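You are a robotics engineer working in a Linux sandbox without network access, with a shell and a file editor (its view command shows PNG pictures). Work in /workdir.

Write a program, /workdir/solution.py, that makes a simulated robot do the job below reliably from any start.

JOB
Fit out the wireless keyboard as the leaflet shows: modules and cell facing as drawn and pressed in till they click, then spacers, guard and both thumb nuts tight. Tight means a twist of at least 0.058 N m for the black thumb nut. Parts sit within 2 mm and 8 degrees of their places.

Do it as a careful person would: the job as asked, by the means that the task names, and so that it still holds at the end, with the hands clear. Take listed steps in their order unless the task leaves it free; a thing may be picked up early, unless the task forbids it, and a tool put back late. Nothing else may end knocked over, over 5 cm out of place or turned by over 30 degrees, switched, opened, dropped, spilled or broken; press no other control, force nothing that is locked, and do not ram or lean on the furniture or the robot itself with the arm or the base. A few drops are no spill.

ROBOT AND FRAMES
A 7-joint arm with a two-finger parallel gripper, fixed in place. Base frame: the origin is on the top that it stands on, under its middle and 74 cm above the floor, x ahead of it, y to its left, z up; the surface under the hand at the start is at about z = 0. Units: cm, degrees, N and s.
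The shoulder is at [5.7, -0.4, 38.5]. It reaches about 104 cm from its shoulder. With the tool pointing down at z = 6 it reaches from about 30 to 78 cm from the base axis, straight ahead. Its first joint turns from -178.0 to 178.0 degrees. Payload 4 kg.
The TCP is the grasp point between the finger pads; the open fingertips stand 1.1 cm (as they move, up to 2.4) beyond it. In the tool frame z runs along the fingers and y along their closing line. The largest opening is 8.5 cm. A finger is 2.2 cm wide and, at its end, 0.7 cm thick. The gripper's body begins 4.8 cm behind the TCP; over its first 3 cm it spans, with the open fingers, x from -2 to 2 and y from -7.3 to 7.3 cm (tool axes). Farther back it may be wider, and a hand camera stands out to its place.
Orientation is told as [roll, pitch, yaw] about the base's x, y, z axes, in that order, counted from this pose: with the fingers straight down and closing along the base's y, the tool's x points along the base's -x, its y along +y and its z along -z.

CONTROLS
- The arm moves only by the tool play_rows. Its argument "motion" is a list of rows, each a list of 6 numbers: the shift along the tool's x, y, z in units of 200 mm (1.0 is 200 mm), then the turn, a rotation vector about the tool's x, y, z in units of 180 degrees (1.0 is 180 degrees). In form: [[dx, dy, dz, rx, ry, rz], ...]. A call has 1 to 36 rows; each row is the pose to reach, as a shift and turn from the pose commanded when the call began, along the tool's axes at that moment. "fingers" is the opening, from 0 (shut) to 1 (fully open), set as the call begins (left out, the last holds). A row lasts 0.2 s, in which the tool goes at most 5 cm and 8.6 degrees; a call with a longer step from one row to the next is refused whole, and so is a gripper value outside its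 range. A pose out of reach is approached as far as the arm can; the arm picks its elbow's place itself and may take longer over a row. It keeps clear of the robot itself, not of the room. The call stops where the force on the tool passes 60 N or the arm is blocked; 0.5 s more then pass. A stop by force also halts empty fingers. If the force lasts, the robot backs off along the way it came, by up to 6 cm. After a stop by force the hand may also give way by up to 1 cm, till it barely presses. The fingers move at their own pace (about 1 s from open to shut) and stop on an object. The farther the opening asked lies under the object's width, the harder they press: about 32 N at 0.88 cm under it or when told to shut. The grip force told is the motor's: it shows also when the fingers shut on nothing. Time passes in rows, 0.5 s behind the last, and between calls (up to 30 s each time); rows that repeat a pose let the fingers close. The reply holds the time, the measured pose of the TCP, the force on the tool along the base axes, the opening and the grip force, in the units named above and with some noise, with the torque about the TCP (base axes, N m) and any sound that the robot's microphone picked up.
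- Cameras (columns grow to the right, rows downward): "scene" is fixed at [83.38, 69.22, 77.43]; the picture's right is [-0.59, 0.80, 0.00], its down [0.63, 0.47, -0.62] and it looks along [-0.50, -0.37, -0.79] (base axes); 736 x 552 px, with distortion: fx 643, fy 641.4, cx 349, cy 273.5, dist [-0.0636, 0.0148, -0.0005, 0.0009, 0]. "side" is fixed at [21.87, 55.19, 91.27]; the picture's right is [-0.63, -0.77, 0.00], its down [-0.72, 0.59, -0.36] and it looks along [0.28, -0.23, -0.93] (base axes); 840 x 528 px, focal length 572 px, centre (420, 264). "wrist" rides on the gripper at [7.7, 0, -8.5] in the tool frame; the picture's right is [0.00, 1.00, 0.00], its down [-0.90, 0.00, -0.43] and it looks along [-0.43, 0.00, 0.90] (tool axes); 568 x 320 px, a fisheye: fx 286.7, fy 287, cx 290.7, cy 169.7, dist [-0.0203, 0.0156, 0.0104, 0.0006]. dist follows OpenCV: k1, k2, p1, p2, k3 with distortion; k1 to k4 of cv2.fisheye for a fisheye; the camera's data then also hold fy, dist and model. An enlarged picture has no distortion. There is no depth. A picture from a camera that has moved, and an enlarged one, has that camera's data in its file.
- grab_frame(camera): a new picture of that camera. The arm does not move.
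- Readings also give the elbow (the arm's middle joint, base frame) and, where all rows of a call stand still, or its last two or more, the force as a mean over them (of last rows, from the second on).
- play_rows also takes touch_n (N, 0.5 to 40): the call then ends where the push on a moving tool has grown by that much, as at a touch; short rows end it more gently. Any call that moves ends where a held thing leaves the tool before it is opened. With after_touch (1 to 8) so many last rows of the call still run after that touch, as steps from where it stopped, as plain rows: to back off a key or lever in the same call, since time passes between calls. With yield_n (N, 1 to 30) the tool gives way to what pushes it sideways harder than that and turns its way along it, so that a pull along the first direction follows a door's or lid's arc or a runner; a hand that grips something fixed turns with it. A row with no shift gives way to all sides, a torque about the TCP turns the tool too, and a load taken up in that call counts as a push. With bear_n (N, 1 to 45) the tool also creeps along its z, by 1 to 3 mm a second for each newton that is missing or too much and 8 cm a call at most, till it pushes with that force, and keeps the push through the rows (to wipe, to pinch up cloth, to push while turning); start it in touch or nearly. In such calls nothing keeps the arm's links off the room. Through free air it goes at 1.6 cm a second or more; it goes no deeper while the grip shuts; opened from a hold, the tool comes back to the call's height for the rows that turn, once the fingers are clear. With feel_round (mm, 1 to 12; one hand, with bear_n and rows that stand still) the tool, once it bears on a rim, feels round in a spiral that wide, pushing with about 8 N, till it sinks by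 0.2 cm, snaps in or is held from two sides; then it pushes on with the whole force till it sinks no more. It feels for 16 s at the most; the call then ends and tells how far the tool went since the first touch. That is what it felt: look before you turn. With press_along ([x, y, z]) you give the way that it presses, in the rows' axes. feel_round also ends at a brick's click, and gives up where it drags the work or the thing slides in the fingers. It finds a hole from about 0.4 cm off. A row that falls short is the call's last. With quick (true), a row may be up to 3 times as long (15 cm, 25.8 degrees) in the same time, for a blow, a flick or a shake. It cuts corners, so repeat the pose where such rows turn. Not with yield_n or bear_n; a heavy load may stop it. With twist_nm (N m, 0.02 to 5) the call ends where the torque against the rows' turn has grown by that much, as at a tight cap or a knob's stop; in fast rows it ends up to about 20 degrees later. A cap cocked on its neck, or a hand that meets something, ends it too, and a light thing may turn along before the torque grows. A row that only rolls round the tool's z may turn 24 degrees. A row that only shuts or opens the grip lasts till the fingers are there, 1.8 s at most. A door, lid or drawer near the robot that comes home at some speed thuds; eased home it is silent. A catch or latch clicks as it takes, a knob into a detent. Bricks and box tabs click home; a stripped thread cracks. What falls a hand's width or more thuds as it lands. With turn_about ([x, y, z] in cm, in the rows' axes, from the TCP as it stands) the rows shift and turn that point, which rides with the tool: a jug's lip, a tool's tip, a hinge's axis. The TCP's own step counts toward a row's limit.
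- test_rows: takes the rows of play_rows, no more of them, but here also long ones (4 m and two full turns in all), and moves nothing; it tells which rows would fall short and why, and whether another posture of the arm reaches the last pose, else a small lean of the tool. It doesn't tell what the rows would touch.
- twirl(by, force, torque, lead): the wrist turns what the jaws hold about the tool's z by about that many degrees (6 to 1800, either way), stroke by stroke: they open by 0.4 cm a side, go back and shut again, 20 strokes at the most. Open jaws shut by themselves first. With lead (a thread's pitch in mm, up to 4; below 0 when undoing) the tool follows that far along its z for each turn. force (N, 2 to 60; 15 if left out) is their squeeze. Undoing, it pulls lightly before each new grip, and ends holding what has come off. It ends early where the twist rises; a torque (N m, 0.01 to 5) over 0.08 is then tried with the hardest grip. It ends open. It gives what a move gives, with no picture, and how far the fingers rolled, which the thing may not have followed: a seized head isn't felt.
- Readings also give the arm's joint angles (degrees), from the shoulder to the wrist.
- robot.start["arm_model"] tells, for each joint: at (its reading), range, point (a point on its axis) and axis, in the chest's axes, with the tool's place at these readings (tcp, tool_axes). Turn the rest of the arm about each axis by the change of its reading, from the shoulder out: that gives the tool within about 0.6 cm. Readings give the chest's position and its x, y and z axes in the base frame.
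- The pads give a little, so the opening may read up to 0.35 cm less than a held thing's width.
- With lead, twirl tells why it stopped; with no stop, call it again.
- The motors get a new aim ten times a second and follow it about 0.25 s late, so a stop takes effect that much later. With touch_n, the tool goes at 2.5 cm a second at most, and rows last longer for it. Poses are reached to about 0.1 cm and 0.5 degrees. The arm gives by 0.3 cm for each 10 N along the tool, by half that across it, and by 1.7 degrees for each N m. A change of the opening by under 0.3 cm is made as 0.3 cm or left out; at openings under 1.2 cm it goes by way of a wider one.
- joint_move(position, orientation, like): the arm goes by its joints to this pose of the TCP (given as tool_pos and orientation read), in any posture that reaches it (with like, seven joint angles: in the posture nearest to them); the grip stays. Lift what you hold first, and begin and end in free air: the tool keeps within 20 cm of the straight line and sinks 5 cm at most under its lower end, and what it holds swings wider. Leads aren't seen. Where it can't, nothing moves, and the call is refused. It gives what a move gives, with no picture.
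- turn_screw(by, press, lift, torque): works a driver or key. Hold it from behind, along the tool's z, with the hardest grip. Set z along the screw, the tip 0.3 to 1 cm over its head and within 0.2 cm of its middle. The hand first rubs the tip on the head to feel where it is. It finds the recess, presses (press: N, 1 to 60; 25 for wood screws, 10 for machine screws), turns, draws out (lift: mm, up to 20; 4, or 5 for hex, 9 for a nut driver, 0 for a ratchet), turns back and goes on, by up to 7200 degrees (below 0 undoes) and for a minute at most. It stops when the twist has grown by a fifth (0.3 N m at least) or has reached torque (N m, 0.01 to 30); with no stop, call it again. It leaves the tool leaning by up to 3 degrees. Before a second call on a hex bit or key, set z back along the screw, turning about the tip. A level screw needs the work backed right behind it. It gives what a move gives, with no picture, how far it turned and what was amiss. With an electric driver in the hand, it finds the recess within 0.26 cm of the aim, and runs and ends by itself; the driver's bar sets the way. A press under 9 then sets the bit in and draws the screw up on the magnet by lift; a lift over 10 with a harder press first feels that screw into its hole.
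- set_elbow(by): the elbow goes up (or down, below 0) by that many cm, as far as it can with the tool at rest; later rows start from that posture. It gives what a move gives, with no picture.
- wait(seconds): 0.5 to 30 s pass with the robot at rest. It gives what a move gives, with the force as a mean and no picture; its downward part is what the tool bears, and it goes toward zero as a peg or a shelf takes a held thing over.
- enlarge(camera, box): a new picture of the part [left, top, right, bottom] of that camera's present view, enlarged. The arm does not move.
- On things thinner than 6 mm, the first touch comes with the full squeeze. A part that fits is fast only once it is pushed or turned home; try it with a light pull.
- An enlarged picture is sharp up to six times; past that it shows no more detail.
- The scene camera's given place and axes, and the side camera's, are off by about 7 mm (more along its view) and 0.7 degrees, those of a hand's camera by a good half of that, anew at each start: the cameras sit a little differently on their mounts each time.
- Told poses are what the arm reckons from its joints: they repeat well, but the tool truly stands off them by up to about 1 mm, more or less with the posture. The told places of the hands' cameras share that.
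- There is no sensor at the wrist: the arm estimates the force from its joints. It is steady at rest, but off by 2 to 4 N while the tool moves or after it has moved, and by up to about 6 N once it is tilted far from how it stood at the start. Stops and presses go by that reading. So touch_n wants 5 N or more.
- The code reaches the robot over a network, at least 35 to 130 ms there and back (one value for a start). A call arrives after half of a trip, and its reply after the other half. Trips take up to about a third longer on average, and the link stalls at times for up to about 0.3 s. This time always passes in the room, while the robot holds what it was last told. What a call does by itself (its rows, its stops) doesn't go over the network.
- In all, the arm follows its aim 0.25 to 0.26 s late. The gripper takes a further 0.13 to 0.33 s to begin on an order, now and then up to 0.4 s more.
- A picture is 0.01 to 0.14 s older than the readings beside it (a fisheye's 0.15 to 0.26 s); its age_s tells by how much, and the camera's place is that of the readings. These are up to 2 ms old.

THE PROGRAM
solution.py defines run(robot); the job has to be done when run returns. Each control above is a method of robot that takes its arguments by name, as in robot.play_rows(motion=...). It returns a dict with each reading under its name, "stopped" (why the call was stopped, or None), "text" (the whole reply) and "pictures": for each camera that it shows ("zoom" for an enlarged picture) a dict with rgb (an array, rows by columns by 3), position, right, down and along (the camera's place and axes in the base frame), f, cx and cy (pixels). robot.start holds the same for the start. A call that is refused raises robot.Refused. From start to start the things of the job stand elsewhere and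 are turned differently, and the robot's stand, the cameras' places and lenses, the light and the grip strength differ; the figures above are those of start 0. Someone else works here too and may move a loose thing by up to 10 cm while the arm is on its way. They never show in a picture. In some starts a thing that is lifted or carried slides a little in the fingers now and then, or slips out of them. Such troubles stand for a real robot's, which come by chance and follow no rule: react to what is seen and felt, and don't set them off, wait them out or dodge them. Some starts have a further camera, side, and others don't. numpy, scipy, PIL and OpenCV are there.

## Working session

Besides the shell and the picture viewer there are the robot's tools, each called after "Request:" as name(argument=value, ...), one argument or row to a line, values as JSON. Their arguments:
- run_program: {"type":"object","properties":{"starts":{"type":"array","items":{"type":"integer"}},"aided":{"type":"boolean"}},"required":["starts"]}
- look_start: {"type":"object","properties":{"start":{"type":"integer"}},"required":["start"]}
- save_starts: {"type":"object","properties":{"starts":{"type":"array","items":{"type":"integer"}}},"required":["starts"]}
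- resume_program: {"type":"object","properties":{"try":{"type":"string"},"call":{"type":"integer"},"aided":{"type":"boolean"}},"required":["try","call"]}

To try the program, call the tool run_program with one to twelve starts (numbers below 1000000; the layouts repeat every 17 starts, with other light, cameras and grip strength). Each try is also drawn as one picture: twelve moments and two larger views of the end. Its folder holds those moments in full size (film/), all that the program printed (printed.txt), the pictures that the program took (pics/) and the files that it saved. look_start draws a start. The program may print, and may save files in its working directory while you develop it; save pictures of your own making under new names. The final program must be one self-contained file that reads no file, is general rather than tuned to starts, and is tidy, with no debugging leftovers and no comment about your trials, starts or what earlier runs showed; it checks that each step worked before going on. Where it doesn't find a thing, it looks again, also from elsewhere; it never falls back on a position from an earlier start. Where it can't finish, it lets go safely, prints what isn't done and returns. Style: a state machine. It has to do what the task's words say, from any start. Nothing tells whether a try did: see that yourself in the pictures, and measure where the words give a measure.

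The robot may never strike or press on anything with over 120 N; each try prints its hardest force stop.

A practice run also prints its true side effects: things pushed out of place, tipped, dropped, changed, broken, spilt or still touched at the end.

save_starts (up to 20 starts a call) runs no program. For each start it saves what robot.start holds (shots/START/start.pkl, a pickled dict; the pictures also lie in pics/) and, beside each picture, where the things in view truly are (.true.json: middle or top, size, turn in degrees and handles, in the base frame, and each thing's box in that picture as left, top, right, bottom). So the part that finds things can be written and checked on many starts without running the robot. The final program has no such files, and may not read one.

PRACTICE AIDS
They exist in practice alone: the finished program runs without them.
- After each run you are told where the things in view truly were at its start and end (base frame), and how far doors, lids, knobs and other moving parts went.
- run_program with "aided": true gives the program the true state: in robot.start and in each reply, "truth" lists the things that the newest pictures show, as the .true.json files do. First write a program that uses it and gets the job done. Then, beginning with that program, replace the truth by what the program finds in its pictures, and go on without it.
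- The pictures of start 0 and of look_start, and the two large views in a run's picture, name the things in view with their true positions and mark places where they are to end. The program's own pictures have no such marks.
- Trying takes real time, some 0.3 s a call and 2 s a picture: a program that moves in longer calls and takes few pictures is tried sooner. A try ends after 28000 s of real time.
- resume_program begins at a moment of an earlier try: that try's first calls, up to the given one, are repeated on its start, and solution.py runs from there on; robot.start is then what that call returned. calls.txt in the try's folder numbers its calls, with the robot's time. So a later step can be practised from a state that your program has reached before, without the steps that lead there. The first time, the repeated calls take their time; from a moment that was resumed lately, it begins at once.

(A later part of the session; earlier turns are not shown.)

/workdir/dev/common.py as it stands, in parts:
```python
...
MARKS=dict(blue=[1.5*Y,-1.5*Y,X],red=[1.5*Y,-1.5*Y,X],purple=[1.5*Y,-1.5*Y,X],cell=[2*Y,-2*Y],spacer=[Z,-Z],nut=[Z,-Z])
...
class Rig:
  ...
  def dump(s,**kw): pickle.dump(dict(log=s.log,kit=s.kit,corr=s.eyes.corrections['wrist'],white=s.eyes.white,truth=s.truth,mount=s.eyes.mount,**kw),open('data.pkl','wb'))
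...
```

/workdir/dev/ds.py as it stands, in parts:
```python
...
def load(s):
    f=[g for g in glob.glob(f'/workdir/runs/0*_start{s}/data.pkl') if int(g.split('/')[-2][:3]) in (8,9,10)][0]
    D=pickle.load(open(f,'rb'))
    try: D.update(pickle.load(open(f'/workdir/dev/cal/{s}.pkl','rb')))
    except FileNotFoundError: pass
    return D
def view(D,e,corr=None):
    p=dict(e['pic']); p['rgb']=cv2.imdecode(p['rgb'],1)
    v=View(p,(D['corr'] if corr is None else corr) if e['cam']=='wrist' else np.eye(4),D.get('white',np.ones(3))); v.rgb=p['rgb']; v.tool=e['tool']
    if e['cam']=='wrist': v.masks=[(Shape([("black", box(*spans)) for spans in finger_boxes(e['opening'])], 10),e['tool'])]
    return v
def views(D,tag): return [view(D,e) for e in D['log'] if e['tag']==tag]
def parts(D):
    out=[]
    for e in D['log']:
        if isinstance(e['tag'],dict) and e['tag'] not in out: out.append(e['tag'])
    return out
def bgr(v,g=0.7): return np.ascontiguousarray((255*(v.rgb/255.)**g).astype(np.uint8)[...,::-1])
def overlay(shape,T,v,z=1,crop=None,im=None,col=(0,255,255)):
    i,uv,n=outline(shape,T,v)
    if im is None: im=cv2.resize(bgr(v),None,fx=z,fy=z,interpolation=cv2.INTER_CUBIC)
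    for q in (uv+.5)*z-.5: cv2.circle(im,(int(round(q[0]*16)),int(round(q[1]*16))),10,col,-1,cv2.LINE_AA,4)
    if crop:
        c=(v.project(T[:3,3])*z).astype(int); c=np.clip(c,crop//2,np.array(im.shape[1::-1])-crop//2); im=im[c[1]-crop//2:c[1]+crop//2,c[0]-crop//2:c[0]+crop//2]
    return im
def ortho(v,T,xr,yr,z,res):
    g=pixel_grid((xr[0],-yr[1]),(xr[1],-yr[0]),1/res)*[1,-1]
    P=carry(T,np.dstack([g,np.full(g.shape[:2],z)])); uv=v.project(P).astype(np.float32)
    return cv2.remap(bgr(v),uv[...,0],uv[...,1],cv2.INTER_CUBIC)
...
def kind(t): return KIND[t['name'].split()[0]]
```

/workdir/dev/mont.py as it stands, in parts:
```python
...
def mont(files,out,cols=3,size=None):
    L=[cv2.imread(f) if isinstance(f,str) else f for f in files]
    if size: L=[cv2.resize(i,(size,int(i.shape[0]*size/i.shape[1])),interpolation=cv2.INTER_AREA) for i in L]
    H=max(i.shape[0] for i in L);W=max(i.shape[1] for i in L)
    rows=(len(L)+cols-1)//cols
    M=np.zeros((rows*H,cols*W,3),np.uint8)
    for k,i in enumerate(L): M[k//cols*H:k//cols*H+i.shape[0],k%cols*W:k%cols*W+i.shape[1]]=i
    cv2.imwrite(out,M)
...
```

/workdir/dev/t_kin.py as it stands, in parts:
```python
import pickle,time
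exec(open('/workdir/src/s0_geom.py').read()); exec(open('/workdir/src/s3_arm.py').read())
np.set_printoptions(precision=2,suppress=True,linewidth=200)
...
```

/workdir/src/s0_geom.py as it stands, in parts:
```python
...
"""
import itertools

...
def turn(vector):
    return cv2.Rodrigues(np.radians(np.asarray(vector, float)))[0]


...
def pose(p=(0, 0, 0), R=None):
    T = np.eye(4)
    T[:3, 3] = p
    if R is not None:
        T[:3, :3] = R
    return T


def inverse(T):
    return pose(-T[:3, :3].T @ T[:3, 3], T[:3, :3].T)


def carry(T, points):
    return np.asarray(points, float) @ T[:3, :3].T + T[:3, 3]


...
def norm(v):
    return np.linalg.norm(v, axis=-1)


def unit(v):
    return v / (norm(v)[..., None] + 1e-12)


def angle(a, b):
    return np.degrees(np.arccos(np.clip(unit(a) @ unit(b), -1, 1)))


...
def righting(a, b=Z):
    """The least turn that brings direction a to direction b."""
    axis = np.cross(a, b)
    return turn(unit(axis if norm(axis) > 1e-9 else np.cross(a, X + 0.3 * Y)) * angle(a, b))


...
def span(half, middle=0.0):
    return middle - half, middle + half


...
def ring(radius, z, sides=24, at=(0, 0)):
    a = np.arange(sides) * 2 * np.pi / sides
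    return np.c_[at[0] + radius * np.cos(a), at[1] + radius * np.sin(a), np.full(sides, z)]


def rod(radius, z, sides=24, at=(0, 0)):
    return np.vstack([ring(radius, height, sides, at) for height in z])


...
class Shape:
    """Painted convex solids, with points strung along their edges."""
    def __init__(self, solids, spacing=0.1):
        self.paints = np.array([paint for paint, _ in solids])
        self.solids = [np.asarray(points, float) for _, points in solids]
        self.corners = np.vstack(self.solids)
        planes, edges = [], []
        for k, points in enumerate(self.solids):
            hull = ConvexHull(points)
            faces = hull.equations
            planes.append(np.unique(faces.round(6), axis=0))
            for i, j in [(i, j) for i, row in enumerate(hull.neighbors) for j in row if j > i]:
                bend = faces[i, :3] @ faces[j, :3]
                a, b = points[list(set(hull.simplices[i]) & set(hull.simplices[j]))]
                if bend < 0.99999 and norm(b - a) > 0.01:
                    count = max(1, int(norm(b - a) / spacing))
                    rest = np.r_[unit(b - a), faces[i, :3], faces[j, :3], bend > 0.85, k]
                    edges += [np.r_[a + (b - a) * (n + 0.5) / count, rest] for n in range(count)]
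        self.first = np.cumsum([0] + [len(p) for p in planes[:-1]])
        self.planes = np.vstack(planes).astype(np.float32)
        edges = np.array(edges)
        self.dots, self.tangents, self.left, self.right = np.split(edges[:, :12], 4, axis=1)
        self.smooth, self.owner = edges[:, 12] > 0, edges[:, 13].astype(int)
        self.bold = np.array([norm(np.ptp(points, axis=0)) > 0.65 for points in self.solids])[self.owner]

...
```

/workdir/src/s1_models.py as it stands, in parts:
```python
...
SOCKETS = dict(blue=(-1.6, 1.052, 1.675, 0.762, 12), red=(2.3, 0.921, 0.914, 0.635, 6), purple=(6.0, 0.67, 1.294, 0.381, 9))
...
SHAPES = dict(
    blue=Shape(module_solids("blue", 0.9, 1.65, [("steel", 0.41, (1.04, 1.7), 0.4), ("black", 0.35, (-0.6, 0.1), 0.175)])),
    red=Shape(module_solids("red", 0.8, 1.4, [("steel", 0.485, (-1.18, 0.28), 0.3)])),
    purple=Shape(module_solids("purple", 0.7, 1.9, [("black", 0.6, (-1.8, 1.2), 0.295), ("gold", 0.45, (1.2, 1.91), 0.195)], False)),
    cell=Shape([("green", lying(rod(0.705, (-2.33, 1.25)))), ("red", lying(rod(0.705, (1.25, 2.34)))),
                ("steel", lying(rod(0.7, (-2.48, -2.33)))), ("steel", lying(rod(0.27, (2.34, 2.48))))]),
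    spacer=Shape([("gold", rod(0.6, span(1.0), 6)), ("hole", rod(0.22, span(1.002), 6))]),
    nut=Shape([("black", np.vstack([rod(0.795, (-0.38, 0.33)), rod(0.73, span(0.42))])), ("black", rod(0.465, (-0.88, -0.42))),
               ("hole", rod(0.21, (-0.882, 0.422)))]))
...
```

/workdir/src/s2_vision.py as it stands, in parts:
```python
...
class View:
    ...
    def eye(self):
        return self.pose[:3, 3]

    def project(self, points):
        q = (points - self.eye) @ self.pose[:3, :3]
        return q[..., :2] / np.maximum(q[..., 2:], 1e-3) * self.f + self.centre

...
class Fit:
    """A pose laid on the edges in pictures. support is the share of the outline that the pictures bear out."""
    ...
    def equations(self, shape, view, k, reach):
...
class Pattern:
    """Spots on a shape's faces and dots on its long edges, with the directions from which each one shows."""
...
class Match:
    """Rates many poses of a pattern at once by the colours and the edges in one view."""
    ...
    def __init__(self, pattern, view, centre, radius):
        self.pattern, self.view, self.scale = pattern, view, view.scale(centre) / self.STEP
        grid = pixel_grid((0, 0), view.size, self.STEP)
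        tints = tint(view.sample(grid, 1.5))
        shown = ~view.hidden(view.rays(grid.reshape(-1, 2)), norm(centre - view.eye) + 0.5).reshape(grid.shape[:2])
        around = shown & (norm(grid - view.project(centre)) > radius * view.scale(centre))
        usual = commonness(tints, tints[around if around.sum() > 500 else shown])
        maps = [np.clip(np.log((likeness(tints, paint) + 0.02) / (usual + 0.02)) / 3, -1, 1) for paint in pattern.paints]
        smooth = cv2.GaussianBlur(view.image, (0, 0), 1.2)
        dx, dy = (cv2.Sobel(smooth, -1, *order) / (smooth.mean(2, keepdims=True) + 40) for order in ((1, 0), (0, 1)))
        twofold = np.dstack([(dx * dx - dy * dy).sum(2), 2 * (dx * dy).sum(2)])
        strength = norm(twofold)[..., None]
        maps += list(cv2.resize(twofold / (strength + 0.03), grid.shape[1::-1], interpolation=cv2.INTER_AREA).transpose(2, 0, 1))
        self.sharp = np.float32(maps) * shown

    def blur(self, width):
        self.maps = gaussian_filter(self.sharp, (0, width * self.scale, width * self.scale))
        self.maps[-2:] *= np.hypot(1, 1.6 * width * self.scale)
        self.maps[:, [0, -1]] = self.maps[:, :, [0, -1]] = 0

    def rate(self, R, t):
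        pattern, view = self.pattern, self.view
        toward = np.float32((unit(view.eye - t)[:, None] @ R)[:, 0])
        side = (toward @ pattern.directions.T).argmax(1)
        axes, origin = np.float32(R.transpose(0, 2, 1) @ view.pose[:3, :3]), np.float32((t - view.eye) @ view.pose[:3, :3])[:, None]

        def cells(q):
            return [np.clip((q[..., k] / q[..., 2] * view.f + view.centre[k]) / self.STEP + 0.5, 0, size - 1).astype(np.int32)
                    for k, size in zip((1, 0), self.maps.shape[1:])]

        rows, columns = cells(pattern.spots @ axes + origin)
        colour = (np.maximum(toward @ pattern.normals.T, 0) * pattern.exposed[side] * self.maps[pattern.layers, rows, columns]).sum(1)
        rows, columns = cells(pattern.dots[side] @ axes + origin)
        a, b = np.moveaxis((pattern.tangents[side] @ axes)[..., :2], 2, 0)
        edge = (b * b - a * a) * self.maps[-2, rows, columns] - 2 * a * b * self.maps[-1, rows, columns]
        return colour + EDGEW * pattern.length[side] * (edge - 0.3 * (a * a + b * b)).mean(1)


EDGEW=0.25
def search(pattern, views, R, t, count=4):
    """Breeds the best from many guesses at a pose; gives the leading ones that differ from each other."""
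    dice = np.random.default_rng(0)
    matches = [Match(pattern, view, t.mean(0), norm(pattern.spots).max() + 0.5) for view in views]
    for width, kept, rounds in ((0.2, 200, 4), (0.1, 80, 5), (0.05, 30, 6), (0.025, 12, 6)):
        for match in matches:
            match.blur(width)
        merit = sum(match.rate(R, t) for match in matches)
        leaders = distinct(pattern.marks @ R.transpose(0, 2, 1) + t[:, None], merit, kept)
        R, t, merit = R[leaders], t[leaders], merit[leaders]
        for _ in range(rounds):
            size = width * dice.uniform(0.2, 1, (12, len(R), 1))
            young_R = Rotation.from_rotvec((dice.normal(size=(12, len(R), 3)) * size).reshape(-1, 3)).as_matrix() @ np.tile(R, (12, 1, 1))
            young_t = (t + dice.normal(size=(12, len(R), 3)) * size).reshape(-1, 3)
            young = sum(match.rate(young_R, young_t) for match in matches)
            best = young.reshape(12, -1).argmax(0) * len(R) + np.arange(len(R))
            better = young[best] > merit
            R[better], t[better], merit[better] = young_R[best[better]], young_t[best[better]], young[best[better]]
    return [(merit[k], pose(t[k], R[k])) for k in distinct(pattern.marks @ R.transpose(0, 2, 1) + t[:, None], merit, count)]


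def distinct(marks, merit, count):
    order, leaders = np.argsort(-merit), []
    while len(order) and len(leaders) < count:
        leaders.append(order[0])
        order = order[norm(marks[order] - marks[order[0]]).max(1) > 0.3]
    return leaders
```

```bash
cd /workdir; cat > dev/t11.py <<'E'
exec(open('/workdir/dev/ds.py').read())
ims=[]
for st in (7,14,12,11,16,8):
    D=load(st)
    for t in parts(D):
        if kind(t)!='nut' or (st in (7,14,12) and t['tilt']==0): continue
        print(st,t['centre'],t['tilt'],t['foot_top_z'],t['size'])
        V=views(D,t)
        for v in V:
            c=v.project(np.array(t['centre'])).astype(int); ims.append(bgr(v,0.5)[c[1]-130:c[1]+130,c[0]-130:c[0]+130])
        ims+=[np.zeros((260,260,3),np.uint8)]*(3-len(V))
mont(ims,'/workdir/v/a.png',6)
E
export OMP_NUM_THREADS=1 OPENBLAS_NUM_THREADS=1; python dev/t11.py
```

```text
7 [20.2, 67.9, 0.8] 90 [-0.2, 1.8] [1.6, 1.6, 1.3]
14 [22.4, 19.0, 0.8] 90 [0.0, 1.7] [1.6, 1.6, 1.3]
12 [81.3, 13.8, 0.7] 180 [0.0, 1.3] [1.6, 1.6, 1.3]
11 [59.0, 26.7, 1.7] 0 [1.0, 2.3] [1.6, 1.6, 1.3]
11 [60.2, 21.6, 1.7] 0 [1.0, 2.3] [1.6, 1.6, 1.3]
16 [67.7, 24.8, 1.7] 0 [1.0, 2.3] [1.6, 1.6, 1.3]
16 [54.4, 37.5, 1.7] 0 [1.0, 2.3] [1.6, 1.6, 1.3]
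8 [78.7, 17.5, 1.7] 0 [1.0, 2.3] [1.6, 1.6, 1.3]
8 [69.2, 20.0, 1.7] 0 [1.0, 2.3] [1.6, 1.6, 1.3]
```

View /workdir/v/a.png

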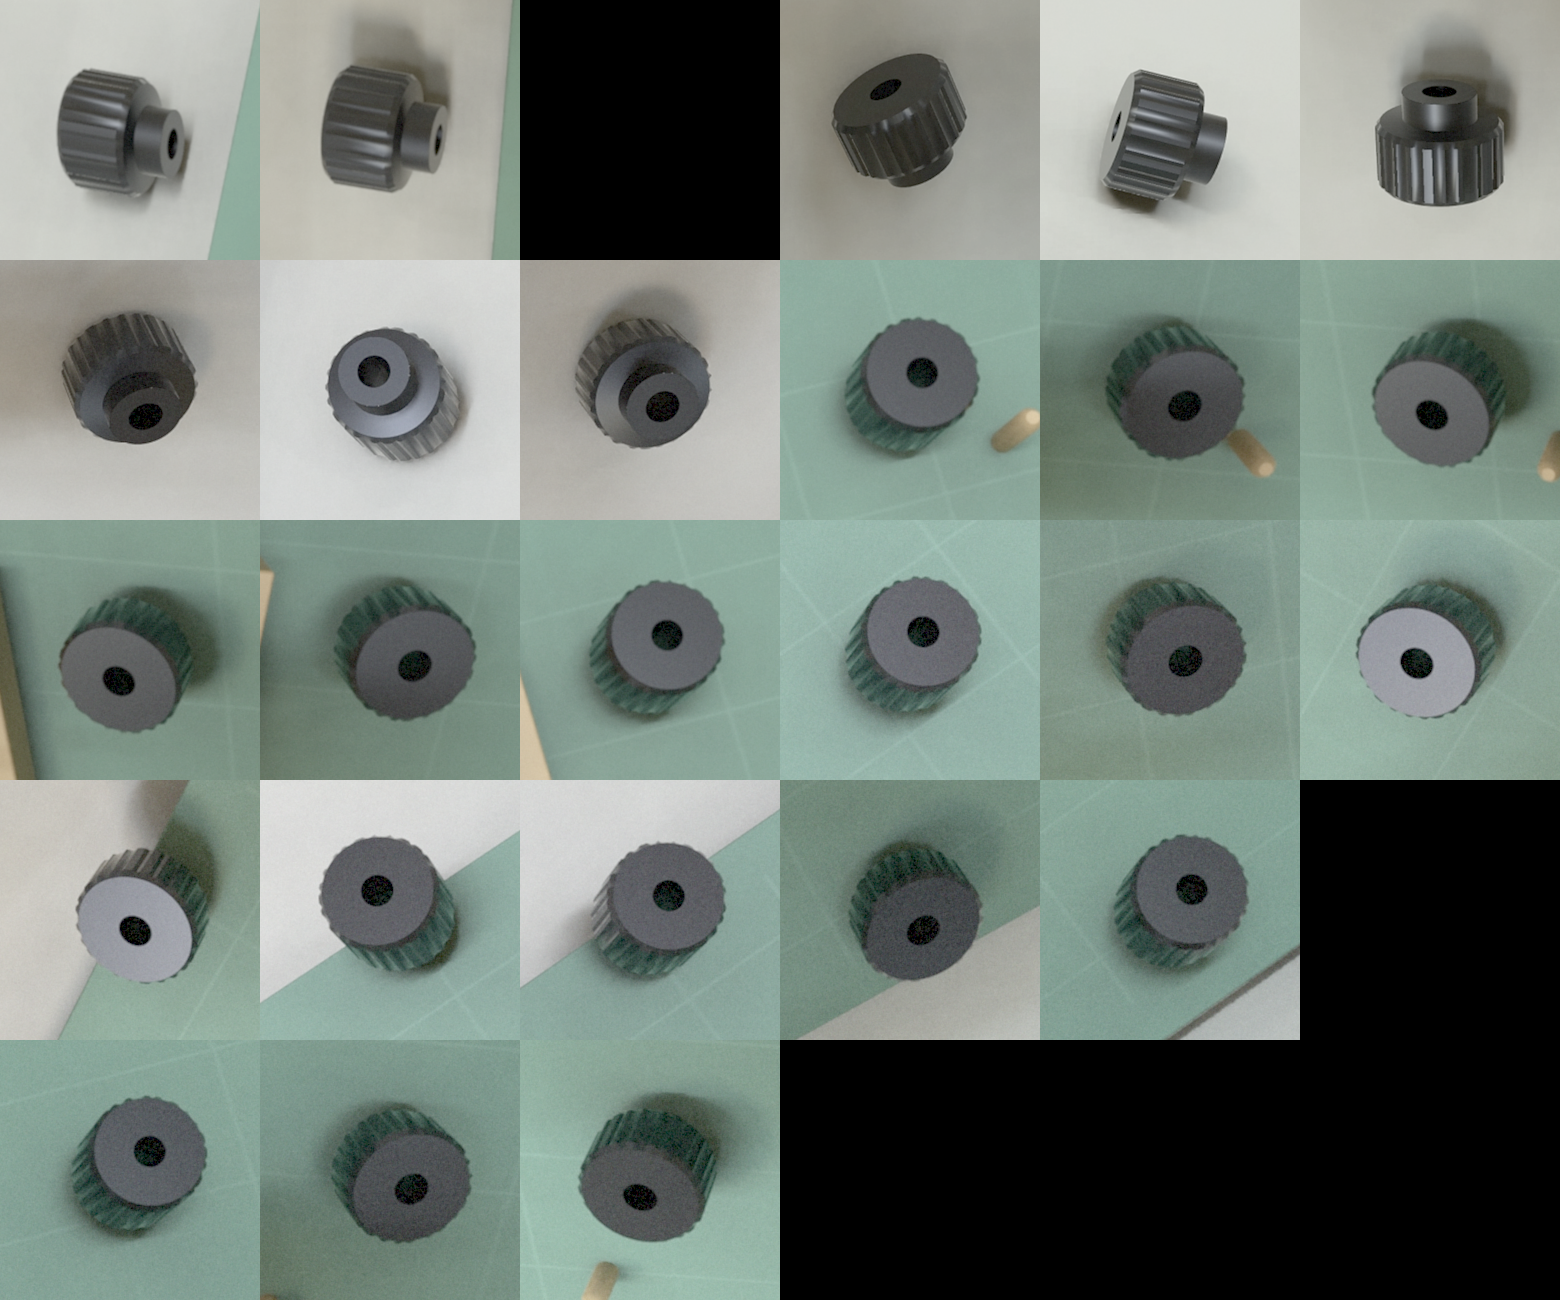

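```bash
cd /workdir; python - <<'E'
s=open('src/s2_vision.py').read()
a=s.index('EDGEW=0.25')
s=s[:a]+'''EDGEW=0.25
EK=0.03
def breed(matches, R, t, freedom, count):
    """Breeds the best from many guesses at a pose; gives the leading ones that differ from each other."""
    dice, marks = np.random.default_rng(0), matches[0].pattern.marks
    for width, kept, rounds in ((0.2, 200, 4), (0.1, 80, 5), (0.05, 30, 6), (0.025, 12, 6)):
        for match in matches:
            match.blur(width)
        merit = sum(match.rate(R, t) for match in matches)
        leaders = distinct(marks @ R.transpose(0, 2, 1) + t[:, None], merit, kept)
        R, t, merit = R[leaders], t[leaders], merit[leaders]
        for _ in range(rounds):
            steps = width * dice.uniform(0.2, 1, (12 * len(R), 1)) * dice.normal(size=(12 * len(R), 6)) @ freedom
            young_R, young_t = Rotation.from_rotvec(steps[:, 3:]).as_matrix() @ np.tile(R, (12, 1, 1)), np.tile(t, (12, 1)) + steps[:, :3]
            young = sum(match.rate(young_R, young_t) for match in matches)
            best = young.reshape(12, -1).argmax(0) * len(R) + np.arange(len(R))
            better = young[best] > merit
            R[better], t[better], merit[better] = young_R[best[better]], young_t[best[better]], young[best[better]]
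    return [pose(t[k], R[k]) for k in distinct(marks @ R.transpose(0, 2, 1) + t[:, None], merit, count)]


'''+s[s.index('def distinct'):]+'''

def recognise(kind, views, spot, ground):
    """The fit of a part that lies about there: at rest on the ground or, less likely, leaning on something."""
    shape, pattern, dice = SHAPES[kind], pattern_of(kind), np.random.default_rng(0)
    matches = [Match(pattern, view, spot, shape.radius + 0.5) for view in views]
    R, t = Rotation.random(6000, random_state=0).as_matrix(), spot + dice.normal(size=(6000, 3)) * 0.35
    fits = [(0.9, Fit(shape, T, views, (12, 8, 6, 4, 3, 2))) for T in breed(matches, R, t, np.eye(6), 3)]
    rest = (R[:, 2] @ shape.ups.T).argmax(1)
    R = Rotation.from_rotvec(dice.uniform(0, 2 * np.pi, (6000, 1)) * Z).as_matrix() @ np.array([righting(up) for up in shape.ups])[rest]
    t[:, 2] = ground + shape.heights[rest]
    fits += [(1.0, Fit(shape, T, views, (8, 6, 4, 3, 2), (1, 1, 0.03, 0.3, 0.3, 20)))
             for T in breed(matches, R, t, np.diag([1, 1, 0, 0, 0, 1]), 4)]
    for odds, fit in fits:
        fit.merit = sum(match.rate(fit.pose[None, :3, :3], fit.pose[None, :3, 3], slip)[0] for match, slip in zip(matches, fit.slips)) / len(views)
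    return fits


@functools.lru_cache(None)
def pattern_of(kind):
    return Pattern(SHAPES[kind], MARKS[kind])
'''
s=s.replace("def rate(self, R, t):","def rate(self, R, t, slip=(0, 0)):").replace("view.centre[k]) / self.STEP","view.centre[k] + slip[k]) / self.STEP").replace("(strength + 0.03)","(strength + EK)")
open('src/s2_vision.py','w').write(s)
s=open('src/s0_geom.py').read()
s=s.replace("import itertools","import functools\nimport itertools")
s=s.replace('''        self.bold =''','''        self.radius = norm(self.corners).max()
        hull = np.unique(ConvexHull(self.corners).equations.round(3), axis=0)
        stable = hull[((-hull[:, :3] * hull[:, 3:]) @ hull[:, :3].T + hull[:, 3]).max(1) < 0.04]
        self.ups, self.heights = unit(-stable[:, :3]), -stable[:, 3]
        self.bold =''')
open('src/s0_geom.py','w').write(s)
s=open('src/s1_models.py').read()
s=s.replace('''nut=Shape([("black", np.vstack([rod(0.795, (-0.38, 0.33)), rod(0.73, span(0.42))])), ("black", rod(0.465, (-0.88, -0.42))),''',
'''nut=Shape([("black", np.vstack([rod(0.79, (-0.28, 0.34)), rod(0.73, (-0.35, 0.42)), ring(0.44, -0.45)])), ("black", rod(0.44, (-0.88, -0.45))),''')
s+='''MARKS = dict(dict.fromkeys(SOCKETS, [1.5 * Y, -1.5 * Y, X]), cell=[2 * Y, -2 * Y], spacer=[Z, -Z], nut=[Z, -Z])
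'''
open('src/s1_models.py','w').write(s)
E
cat > dev/t8.py <<'E'
exec(open('/workdir/dev/ds.py').read())
for a in sys.argv[4:]: exec(a)
rng=np.random.default_rng(1)
for k in sys.argv[1].split(','):
  ims=[]; out={}
  print(k,[(round(angle(u,Z)),round(h,2)) for u,h in zip(SHAPES[k].ups,SHAPES[k].heights)][:14])
  for st in (range(17) if sys.argv[3]=='all' else map(int,sys.argv[3].split(','))):
    D=load(st)
    for t in parts(D):
        if kind(t)!=k: continue
        V=views(D,t)[:int(sys.argv[2])]; c=np.array(t['centre'])+rng.normal(size=3)*0.25; t0=time.time()
        q=carry(inverse(D['kit']),t['centre']); ground=float(abs(q[0])<29 and abs(q[1])<11.5)
        F=recognise(k,V,c,ground)
        err=lambda T:(t['tilt']-angle(T[:3,2],Z)) if k!='cell' else angle(T[:3,1],Z)-90
        score=lambda of: of[0]*of[1].support*of[1].merit
        F.sort(key=score,reverse=True); f=F[0][1]; T=f.pose; out[st,str(t['centre'])]=T
        ax=1 if k in('cell','blue','red','purple') else 2
        diff=lambda A:(min(angle(A[:3,ax],T[:3,ax]),180-angle(A[:3,ax],T[:3,ax]) if k=='spacer' else 999)>20) or (k in SOCKETS and angle(A[:3,2],T[:3,2])>20)
        R=[of for of in F if diff(of[1].pose)][:1]
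        print(st,'tilt',t['tilt'],'err',round(err(T)),(T[:3,3]-t['centre']).round(2),F[0][0],'sup %.2f merit %.2f'%(f.support,f.merit),['rival %d %.2f %.2f ratio %.2f'%(err(g.pose),g.support,g.merit,score((o,g))/score(F[0])) for o,g in R],round(time.time()-t0,1))
        ims+=[cv2.resize(overlay(SHAPES[k],T,v,1,400 if ax==1 else 260),(200,200),interpolation=cv2.INTER_AREA) for v in V[:2]]
  mont(ims,f'/workdir/v/{k}.png',8); pickle.dump(out,open(f'/workdir/dev/cal/{k}.pkl','wb'))
E
export OMP_NUM_THREADS=1 OPENBLAS_NUM_THREADS=1; python dev/t8.py nut 2 7,14,12,11,16,8 EK=0.03 > /tmp/a & python dev/t8.py nut 2 7,14,12,11,16,8 EK=0.3 ; wait; cat /tmp/a
```

```text
nut [(90, np.float64(0.78)), (90, np.float64(0.78)), (90, np.float64(0.78)), (90, np.float64(0.78)), (60, np.float64(0.82)), (60, np.float64(0.82)), (60, np.float64(0.82)), (60, np.float64(0.82)), (90, np.float64(0.78)), (90, np.float64(0.78)), (60, np.float64(0.82)), (60, np.float64(0.82)), (90, np.float64(0.78)), (90, np.float64(0.78))]
7 tilt 90 err 0 [-0.28 -0.06 -0.04] 1.0 sup 0.61 merit 1.64 ['rival 66 0.38 1.49 ratio 0.50'] 1.7
7 tilt 0 err -1 [-0.06 -0.01  0.18] 1.0 sup 0.68 merit 2.06 ['rival -179 0.30 1.32 ratio 0.28'] 1.4
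14 tilt 90 err 0 [ 0.26  0.15 -0.04] 1.0 sup 0.60 merit 1.49 ['rival 86 0.36 1.62 ratio 0.59'] 1.4
14 tilt 0 err -1 [0.02 0.08 0.23] 1.0 sup 0.71 merit 2.48 ['rival -107 0.35 1.52 ratio 0.27'] 1.4
12 tilt 0 err 0 [-0.05 -0.08  0.15] 1.0 sup 0.75 merit 1.66 ['rival -179 0.39 0.98 ratio 0.31'] 1.4
12 tilt 180 err 0 [-0.01  0.04 -0.27] 1.0 sup 0.57 merit 2.23 ['rival 179 0.53 1.88 ratio 0.70'] 1.3
11 tilt 0 err 0 [-0.05 -0.    0.18] 1.0 sup 0.72 merit 2.29 ['rival -166 0.31 1.49 ratio 0.25'] 1.3
11 tilt 0 err 0 [0.   0.06 0.38] 0.9 sup 0.62 merit 1.65 ['rival -59 0.26 0.98 ratio 0.27'] 1.3
16 tilt 0 err -1 [-0.04  0.04  0.16] 1.0 sup 0.80 merit 1.62 ['rival -179 0.42 0.84 ratio 0.27'] 1.3
16 tilt 0 err -1 [ 0.21 -0.04  0.19] 1.0 sup 0.50 merit 1.85 ['rival -175 0.31 1.63 ratio 0.49'] 1.3
8 tilt 0 err -1 [0.02 0.03 0.21] 1.0 sup 0.66 merit 2.33 ['rival -165 0.39 1.69 ratio 0.38'] 1.4
8 tilt 0 err 0 [0.03 0.05 0.2 ] 1.0 sup 0.74 merit 2.46 ['rival -59 0.32 1.70 ratio 0.30'] 1.3
nut [(90, np.float64(0.78)), (90, np.float64(0.78)), (90, np.float64(0.78)), (90, np.float64(0.78)), (60, np.float64(0.82)), (60, np.float64(0.82)), (60, np.float64(0.82)), (60, np.float64(0.82)), (90, np.float64(0.78)), (90, np.float64(0.78)), (60, np.float64(0.82)), (60, np.float64(0.82)), (90, np.float64(0.78)), (90, np.float64(0.78))]
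7 tilt 90 err 0 [-0.28 -0.06 -0.04] 1.0 sup 0.61 merit 1.65 ['rival -45 0.39 1.80 ratio 0.64'] 1.7
7 tilt 0 err -1 [-0.06 -0.01  0.18] 1.0 sup 0.67 merit 2.57 ['rival -179 0.29 1.68 ratio 0.29'] 1.4
14 tilt 90 err -18 [-0.    0.21 -0.17] 0.9 sup 0.36 merit 2.02 ['rival -89 0.34 1.84 ratio 0.96'] 1.4
14 tilt 0 err -1 [0.02 0.08 0.23] 1.0 sup 0.72 merit 2.87 ['rival -177 0.28 2.14 ratio 0.26'] 1.4
12 tilt 0 err 0 [-0.05 -0.08  0.15] 1.0 sup 0.72 merit 2.16 ['rival -179 0.40 1.40 ratio 0.36'] 1.4
12 tilt 180 err 0 [-0.    0.04 -0.27] 1.0 sup 0.60 merit 2.60 ['rival 179 0.53 2.19 ratio 0.67'] 1.3
11 tilt 0 err -1 [-0.05 -0.    0.18] 1.0 sup 0.71 merit 2.84 ['rival -179 0.35 1.85 ratio 0.32'] 1.3
11 tilt 0 err 0 [-0.    0.06  0.38] 0.9 sup 0.60 merit 2.08 ['rival -179 0.27 1.12 ratio 0.27'] 1.3
16 tilt 0 err -1 [-0.04  0.04  0.16] 1.0 sup 0.76 merit 2.11 ['rival -179 0.42 1.35 ratio 0.35'] 1.3
16 tilt 0 err -1 [ 0.21 -0.04  0.19] 1.0 sup 0.49 merit 2.07 ['rival -89 0.31 1.53 ratio 0.47'] 1.3
8 tilt 0 err 0 [0.02 0.03 0.21] 1.0 sup 0.68 merit 2.84 ['rival -179 0.33 1.74 ratio 0.30'] 1.4
8 tilt 0 err 0 [0.02 0.04 0.2 ] 1.0 sup 0.76 merit 3.00 ['rival -179 0.42 1.99 ratio 0.36'] 1.3
```

```bash
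cd /workdir; sed -i 's/^EK=0.03/EK=0.3/' src/s2_vision.py; sed -i "s/^  print(k,\[(round.*$//" dev/t8.py; export OMP_NUM_THREADS=1 OPENBLAS_NUM_THREADS=1; python dev/t8.py nut 2 7,14,12,11,16,8 >/dev/null; python - <<'E'
exec(open('/workdir/dev/ds.py').read())
for st,i in ((11,1),(16,1),(16,0)):
    D=load(st); t=[t for t in parts(D) if kind(t)=='nut'][i]
    for e in D['log']:
        if e['tag']==t:
            v=view(D,e); c=np.array(t['centre']); T=pose([*c[:2],1.88])
            f=Fit(SHAPES['nut'],T,[v],(20,12,8,6,4,3,2),(1,1,.001,.1,.1,.1))
            print(st,f.pose[:3,3],round(f.support,2),v.eye-c,e['q'],[x['centre'] for x in e['truth'] if x['name'].startswith('black')])
E
```

```text
11 [60.286 21.482  1.88 ] 0.75 [-2.157  9.128 16.57 ] [28.4 58.5 -1.5 68.  20.1 49.8 98.3] [[59.0, 26.7, 1.7], [60.2, 21.6, 1.7]]
11 [60.25  21.697  1.88 ] 0.68 [-8.878 -0.576 16.967] [ 17.4  51.5  -0.3  87.3   0.4  41.  122.2] [[59.0, 26.7, 1.7], [60.2, 21.6, 1.7]]
11 [60.211 21.59   1.88 ] 0.71 [-1.959 -8.564 17.087] [ -1.9  65.6   0.6  67.4 -28.1  66.9 138.1] [[59.0, 26.7, 1.7], [60.2, 21.6, 1.7]]
16 [54.6   37.451  1.88 ] 0.72 [ 6.925  6.229 16.94 ] [37.5 70.9  0.4 38.2  9.8 81.9 40.2] [[67.7, 24.8, 1.7], [54.4, 37.5, 1.7]]
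16 [54.414 37.526  1.88 ] 0.73 [ 6.799 -5.731 17.197] [ 12.5  64.6  -2.8  70.6 -37.6  49.4 112.4] [[67.7, 24.8, 1.7], [54.4, 37.5, 1.7]]
16 [54.429 37.467  1.88 ] 0.74 [-4.692 -7.791 17.167] [ 12.9  55.3  -2.9  98.7 -53.   35.4 132.1] [[67.7, 24.8, 1.7], [54.4, 37.5, 1.7]]
16 [67.654 24.811  1.88 ] 0.77 [-4.611 -7.801 17.166] [  0.5  64.5   1.6  70.6 -37.9  57.3 124.7] [[67.7, 24.8, 1.7], [54.4, 37.5, 1.7]]
16 [67.65  24.867  1.88 ] 0.68 [-8.236  2.382 17.259] [ 19.8  58.9  -0.1  68.6   0.1  52.7 100. ] [[67.7, 24.8, 1.7], [54.4, 37.5, 1.7]]
16 [67.714 24.85   1.88 ] 0.77 [ 6.747  5.039 17.181] [18.9 75.2  1.9 29.9 -1.9 75.2 62. ] [[67.7, 24.8, 1.7], [54.4, 37.5, 1.7]]
```

View /workdir/v/nut.png

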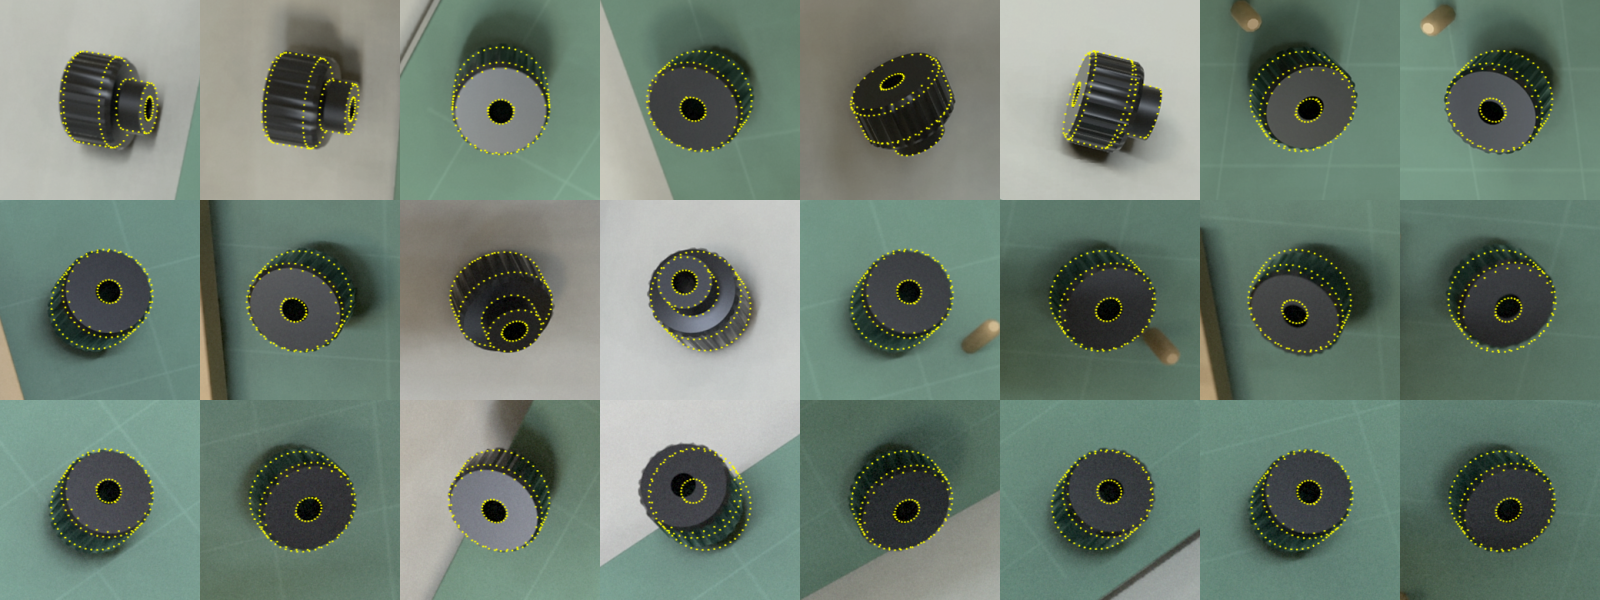

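```bash
cd /workdir; cat > dev/t11.py <<'E'
exec(open('/workdir/dev/ds.py').read())
ims=[]
for st,side in ((0,-1),(10,-1),(7,-1)):
    D=load(st); t=[t for t in D['truth'] if t['name']=='leaflet'][0]; L=pose([*t['centre'][:2],0],turn(Z*t['yaw']))
    print(st,[(kind(p),carry(inverse(L),p['centre']).round(1)) for p in parts(D)])
    ims+=[cv2.resize(bgr(v),(480,480)) for v in views(D,f'survey{side}')]
mont(ims,'/workdir/v/a.png',3)
D=load(2);t=[t for t in D['truth'] if t['name']=='leaflet'][0]
L=pose([*t['centre'][:2],0],turn(Z*t['yaw']))@pose([0,-9.65,0.3],turn(X*60))
cv2.imwrite('/workdir/v/b.png',ortho(views(D,'leaflet')[0],L,(-23,23),(-2,32),0,25))
E
export OMP_NUM_THREADS=1 OPENBLAS_NUM_THREADS=1; python dev/t11.py
```

```text
0 [('blue', array([-23.2, -35.2,   1.6])), ('red', array([-17.1, -16.6,   1.6])), ('purple', array([-22.2, -10.5,   0.6])), ('cell', array([-15.2, -24.6,   1.7])), ('spacer', array([ 11.5, -25.7,   2. ])), ('spacer', array([ 11.1, -32.9,   2. ])), ('nut', array([ 21.1, -39.3,   1.7])), ('nut', array([ 11. , -29.3,   1.7]))]
10 [('blue', array([-24.1, -39.4,   0.5])), ('red', array([-19.9, -27.7,   1.6])), ('purple', array([-20.9, -10.4,   0.6])), ('cell', array([-14.1, -33.8,   1.7])), ('spacer', array([ 14.6, -18.2,   2. ])), ('spacer', array([ 21.2, -21.6,   2. ])), ('nut', array([ 14.4, -23.5,   1.7])), ('nut', array([ 22.5, -29.6,   1.7]))]
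7 [('blue', array([-18.7, -11.3,   0.5])), ('red', array([-24.1, -35.1,   1.6])), ('purple', array([-17.8, -19. ,   1.6])), ('cell', array([-19.6, -34. ,   1.7])), ('spacer', array([ 12.3, -36.2,   2. ])), ('spacer', array([ 20.5, -39. ,   1. ])), ('nut', array([ 19.2, -13.6,   0.8])), ('nut', array([ 13.3, -16.4,   1.7]))]
```

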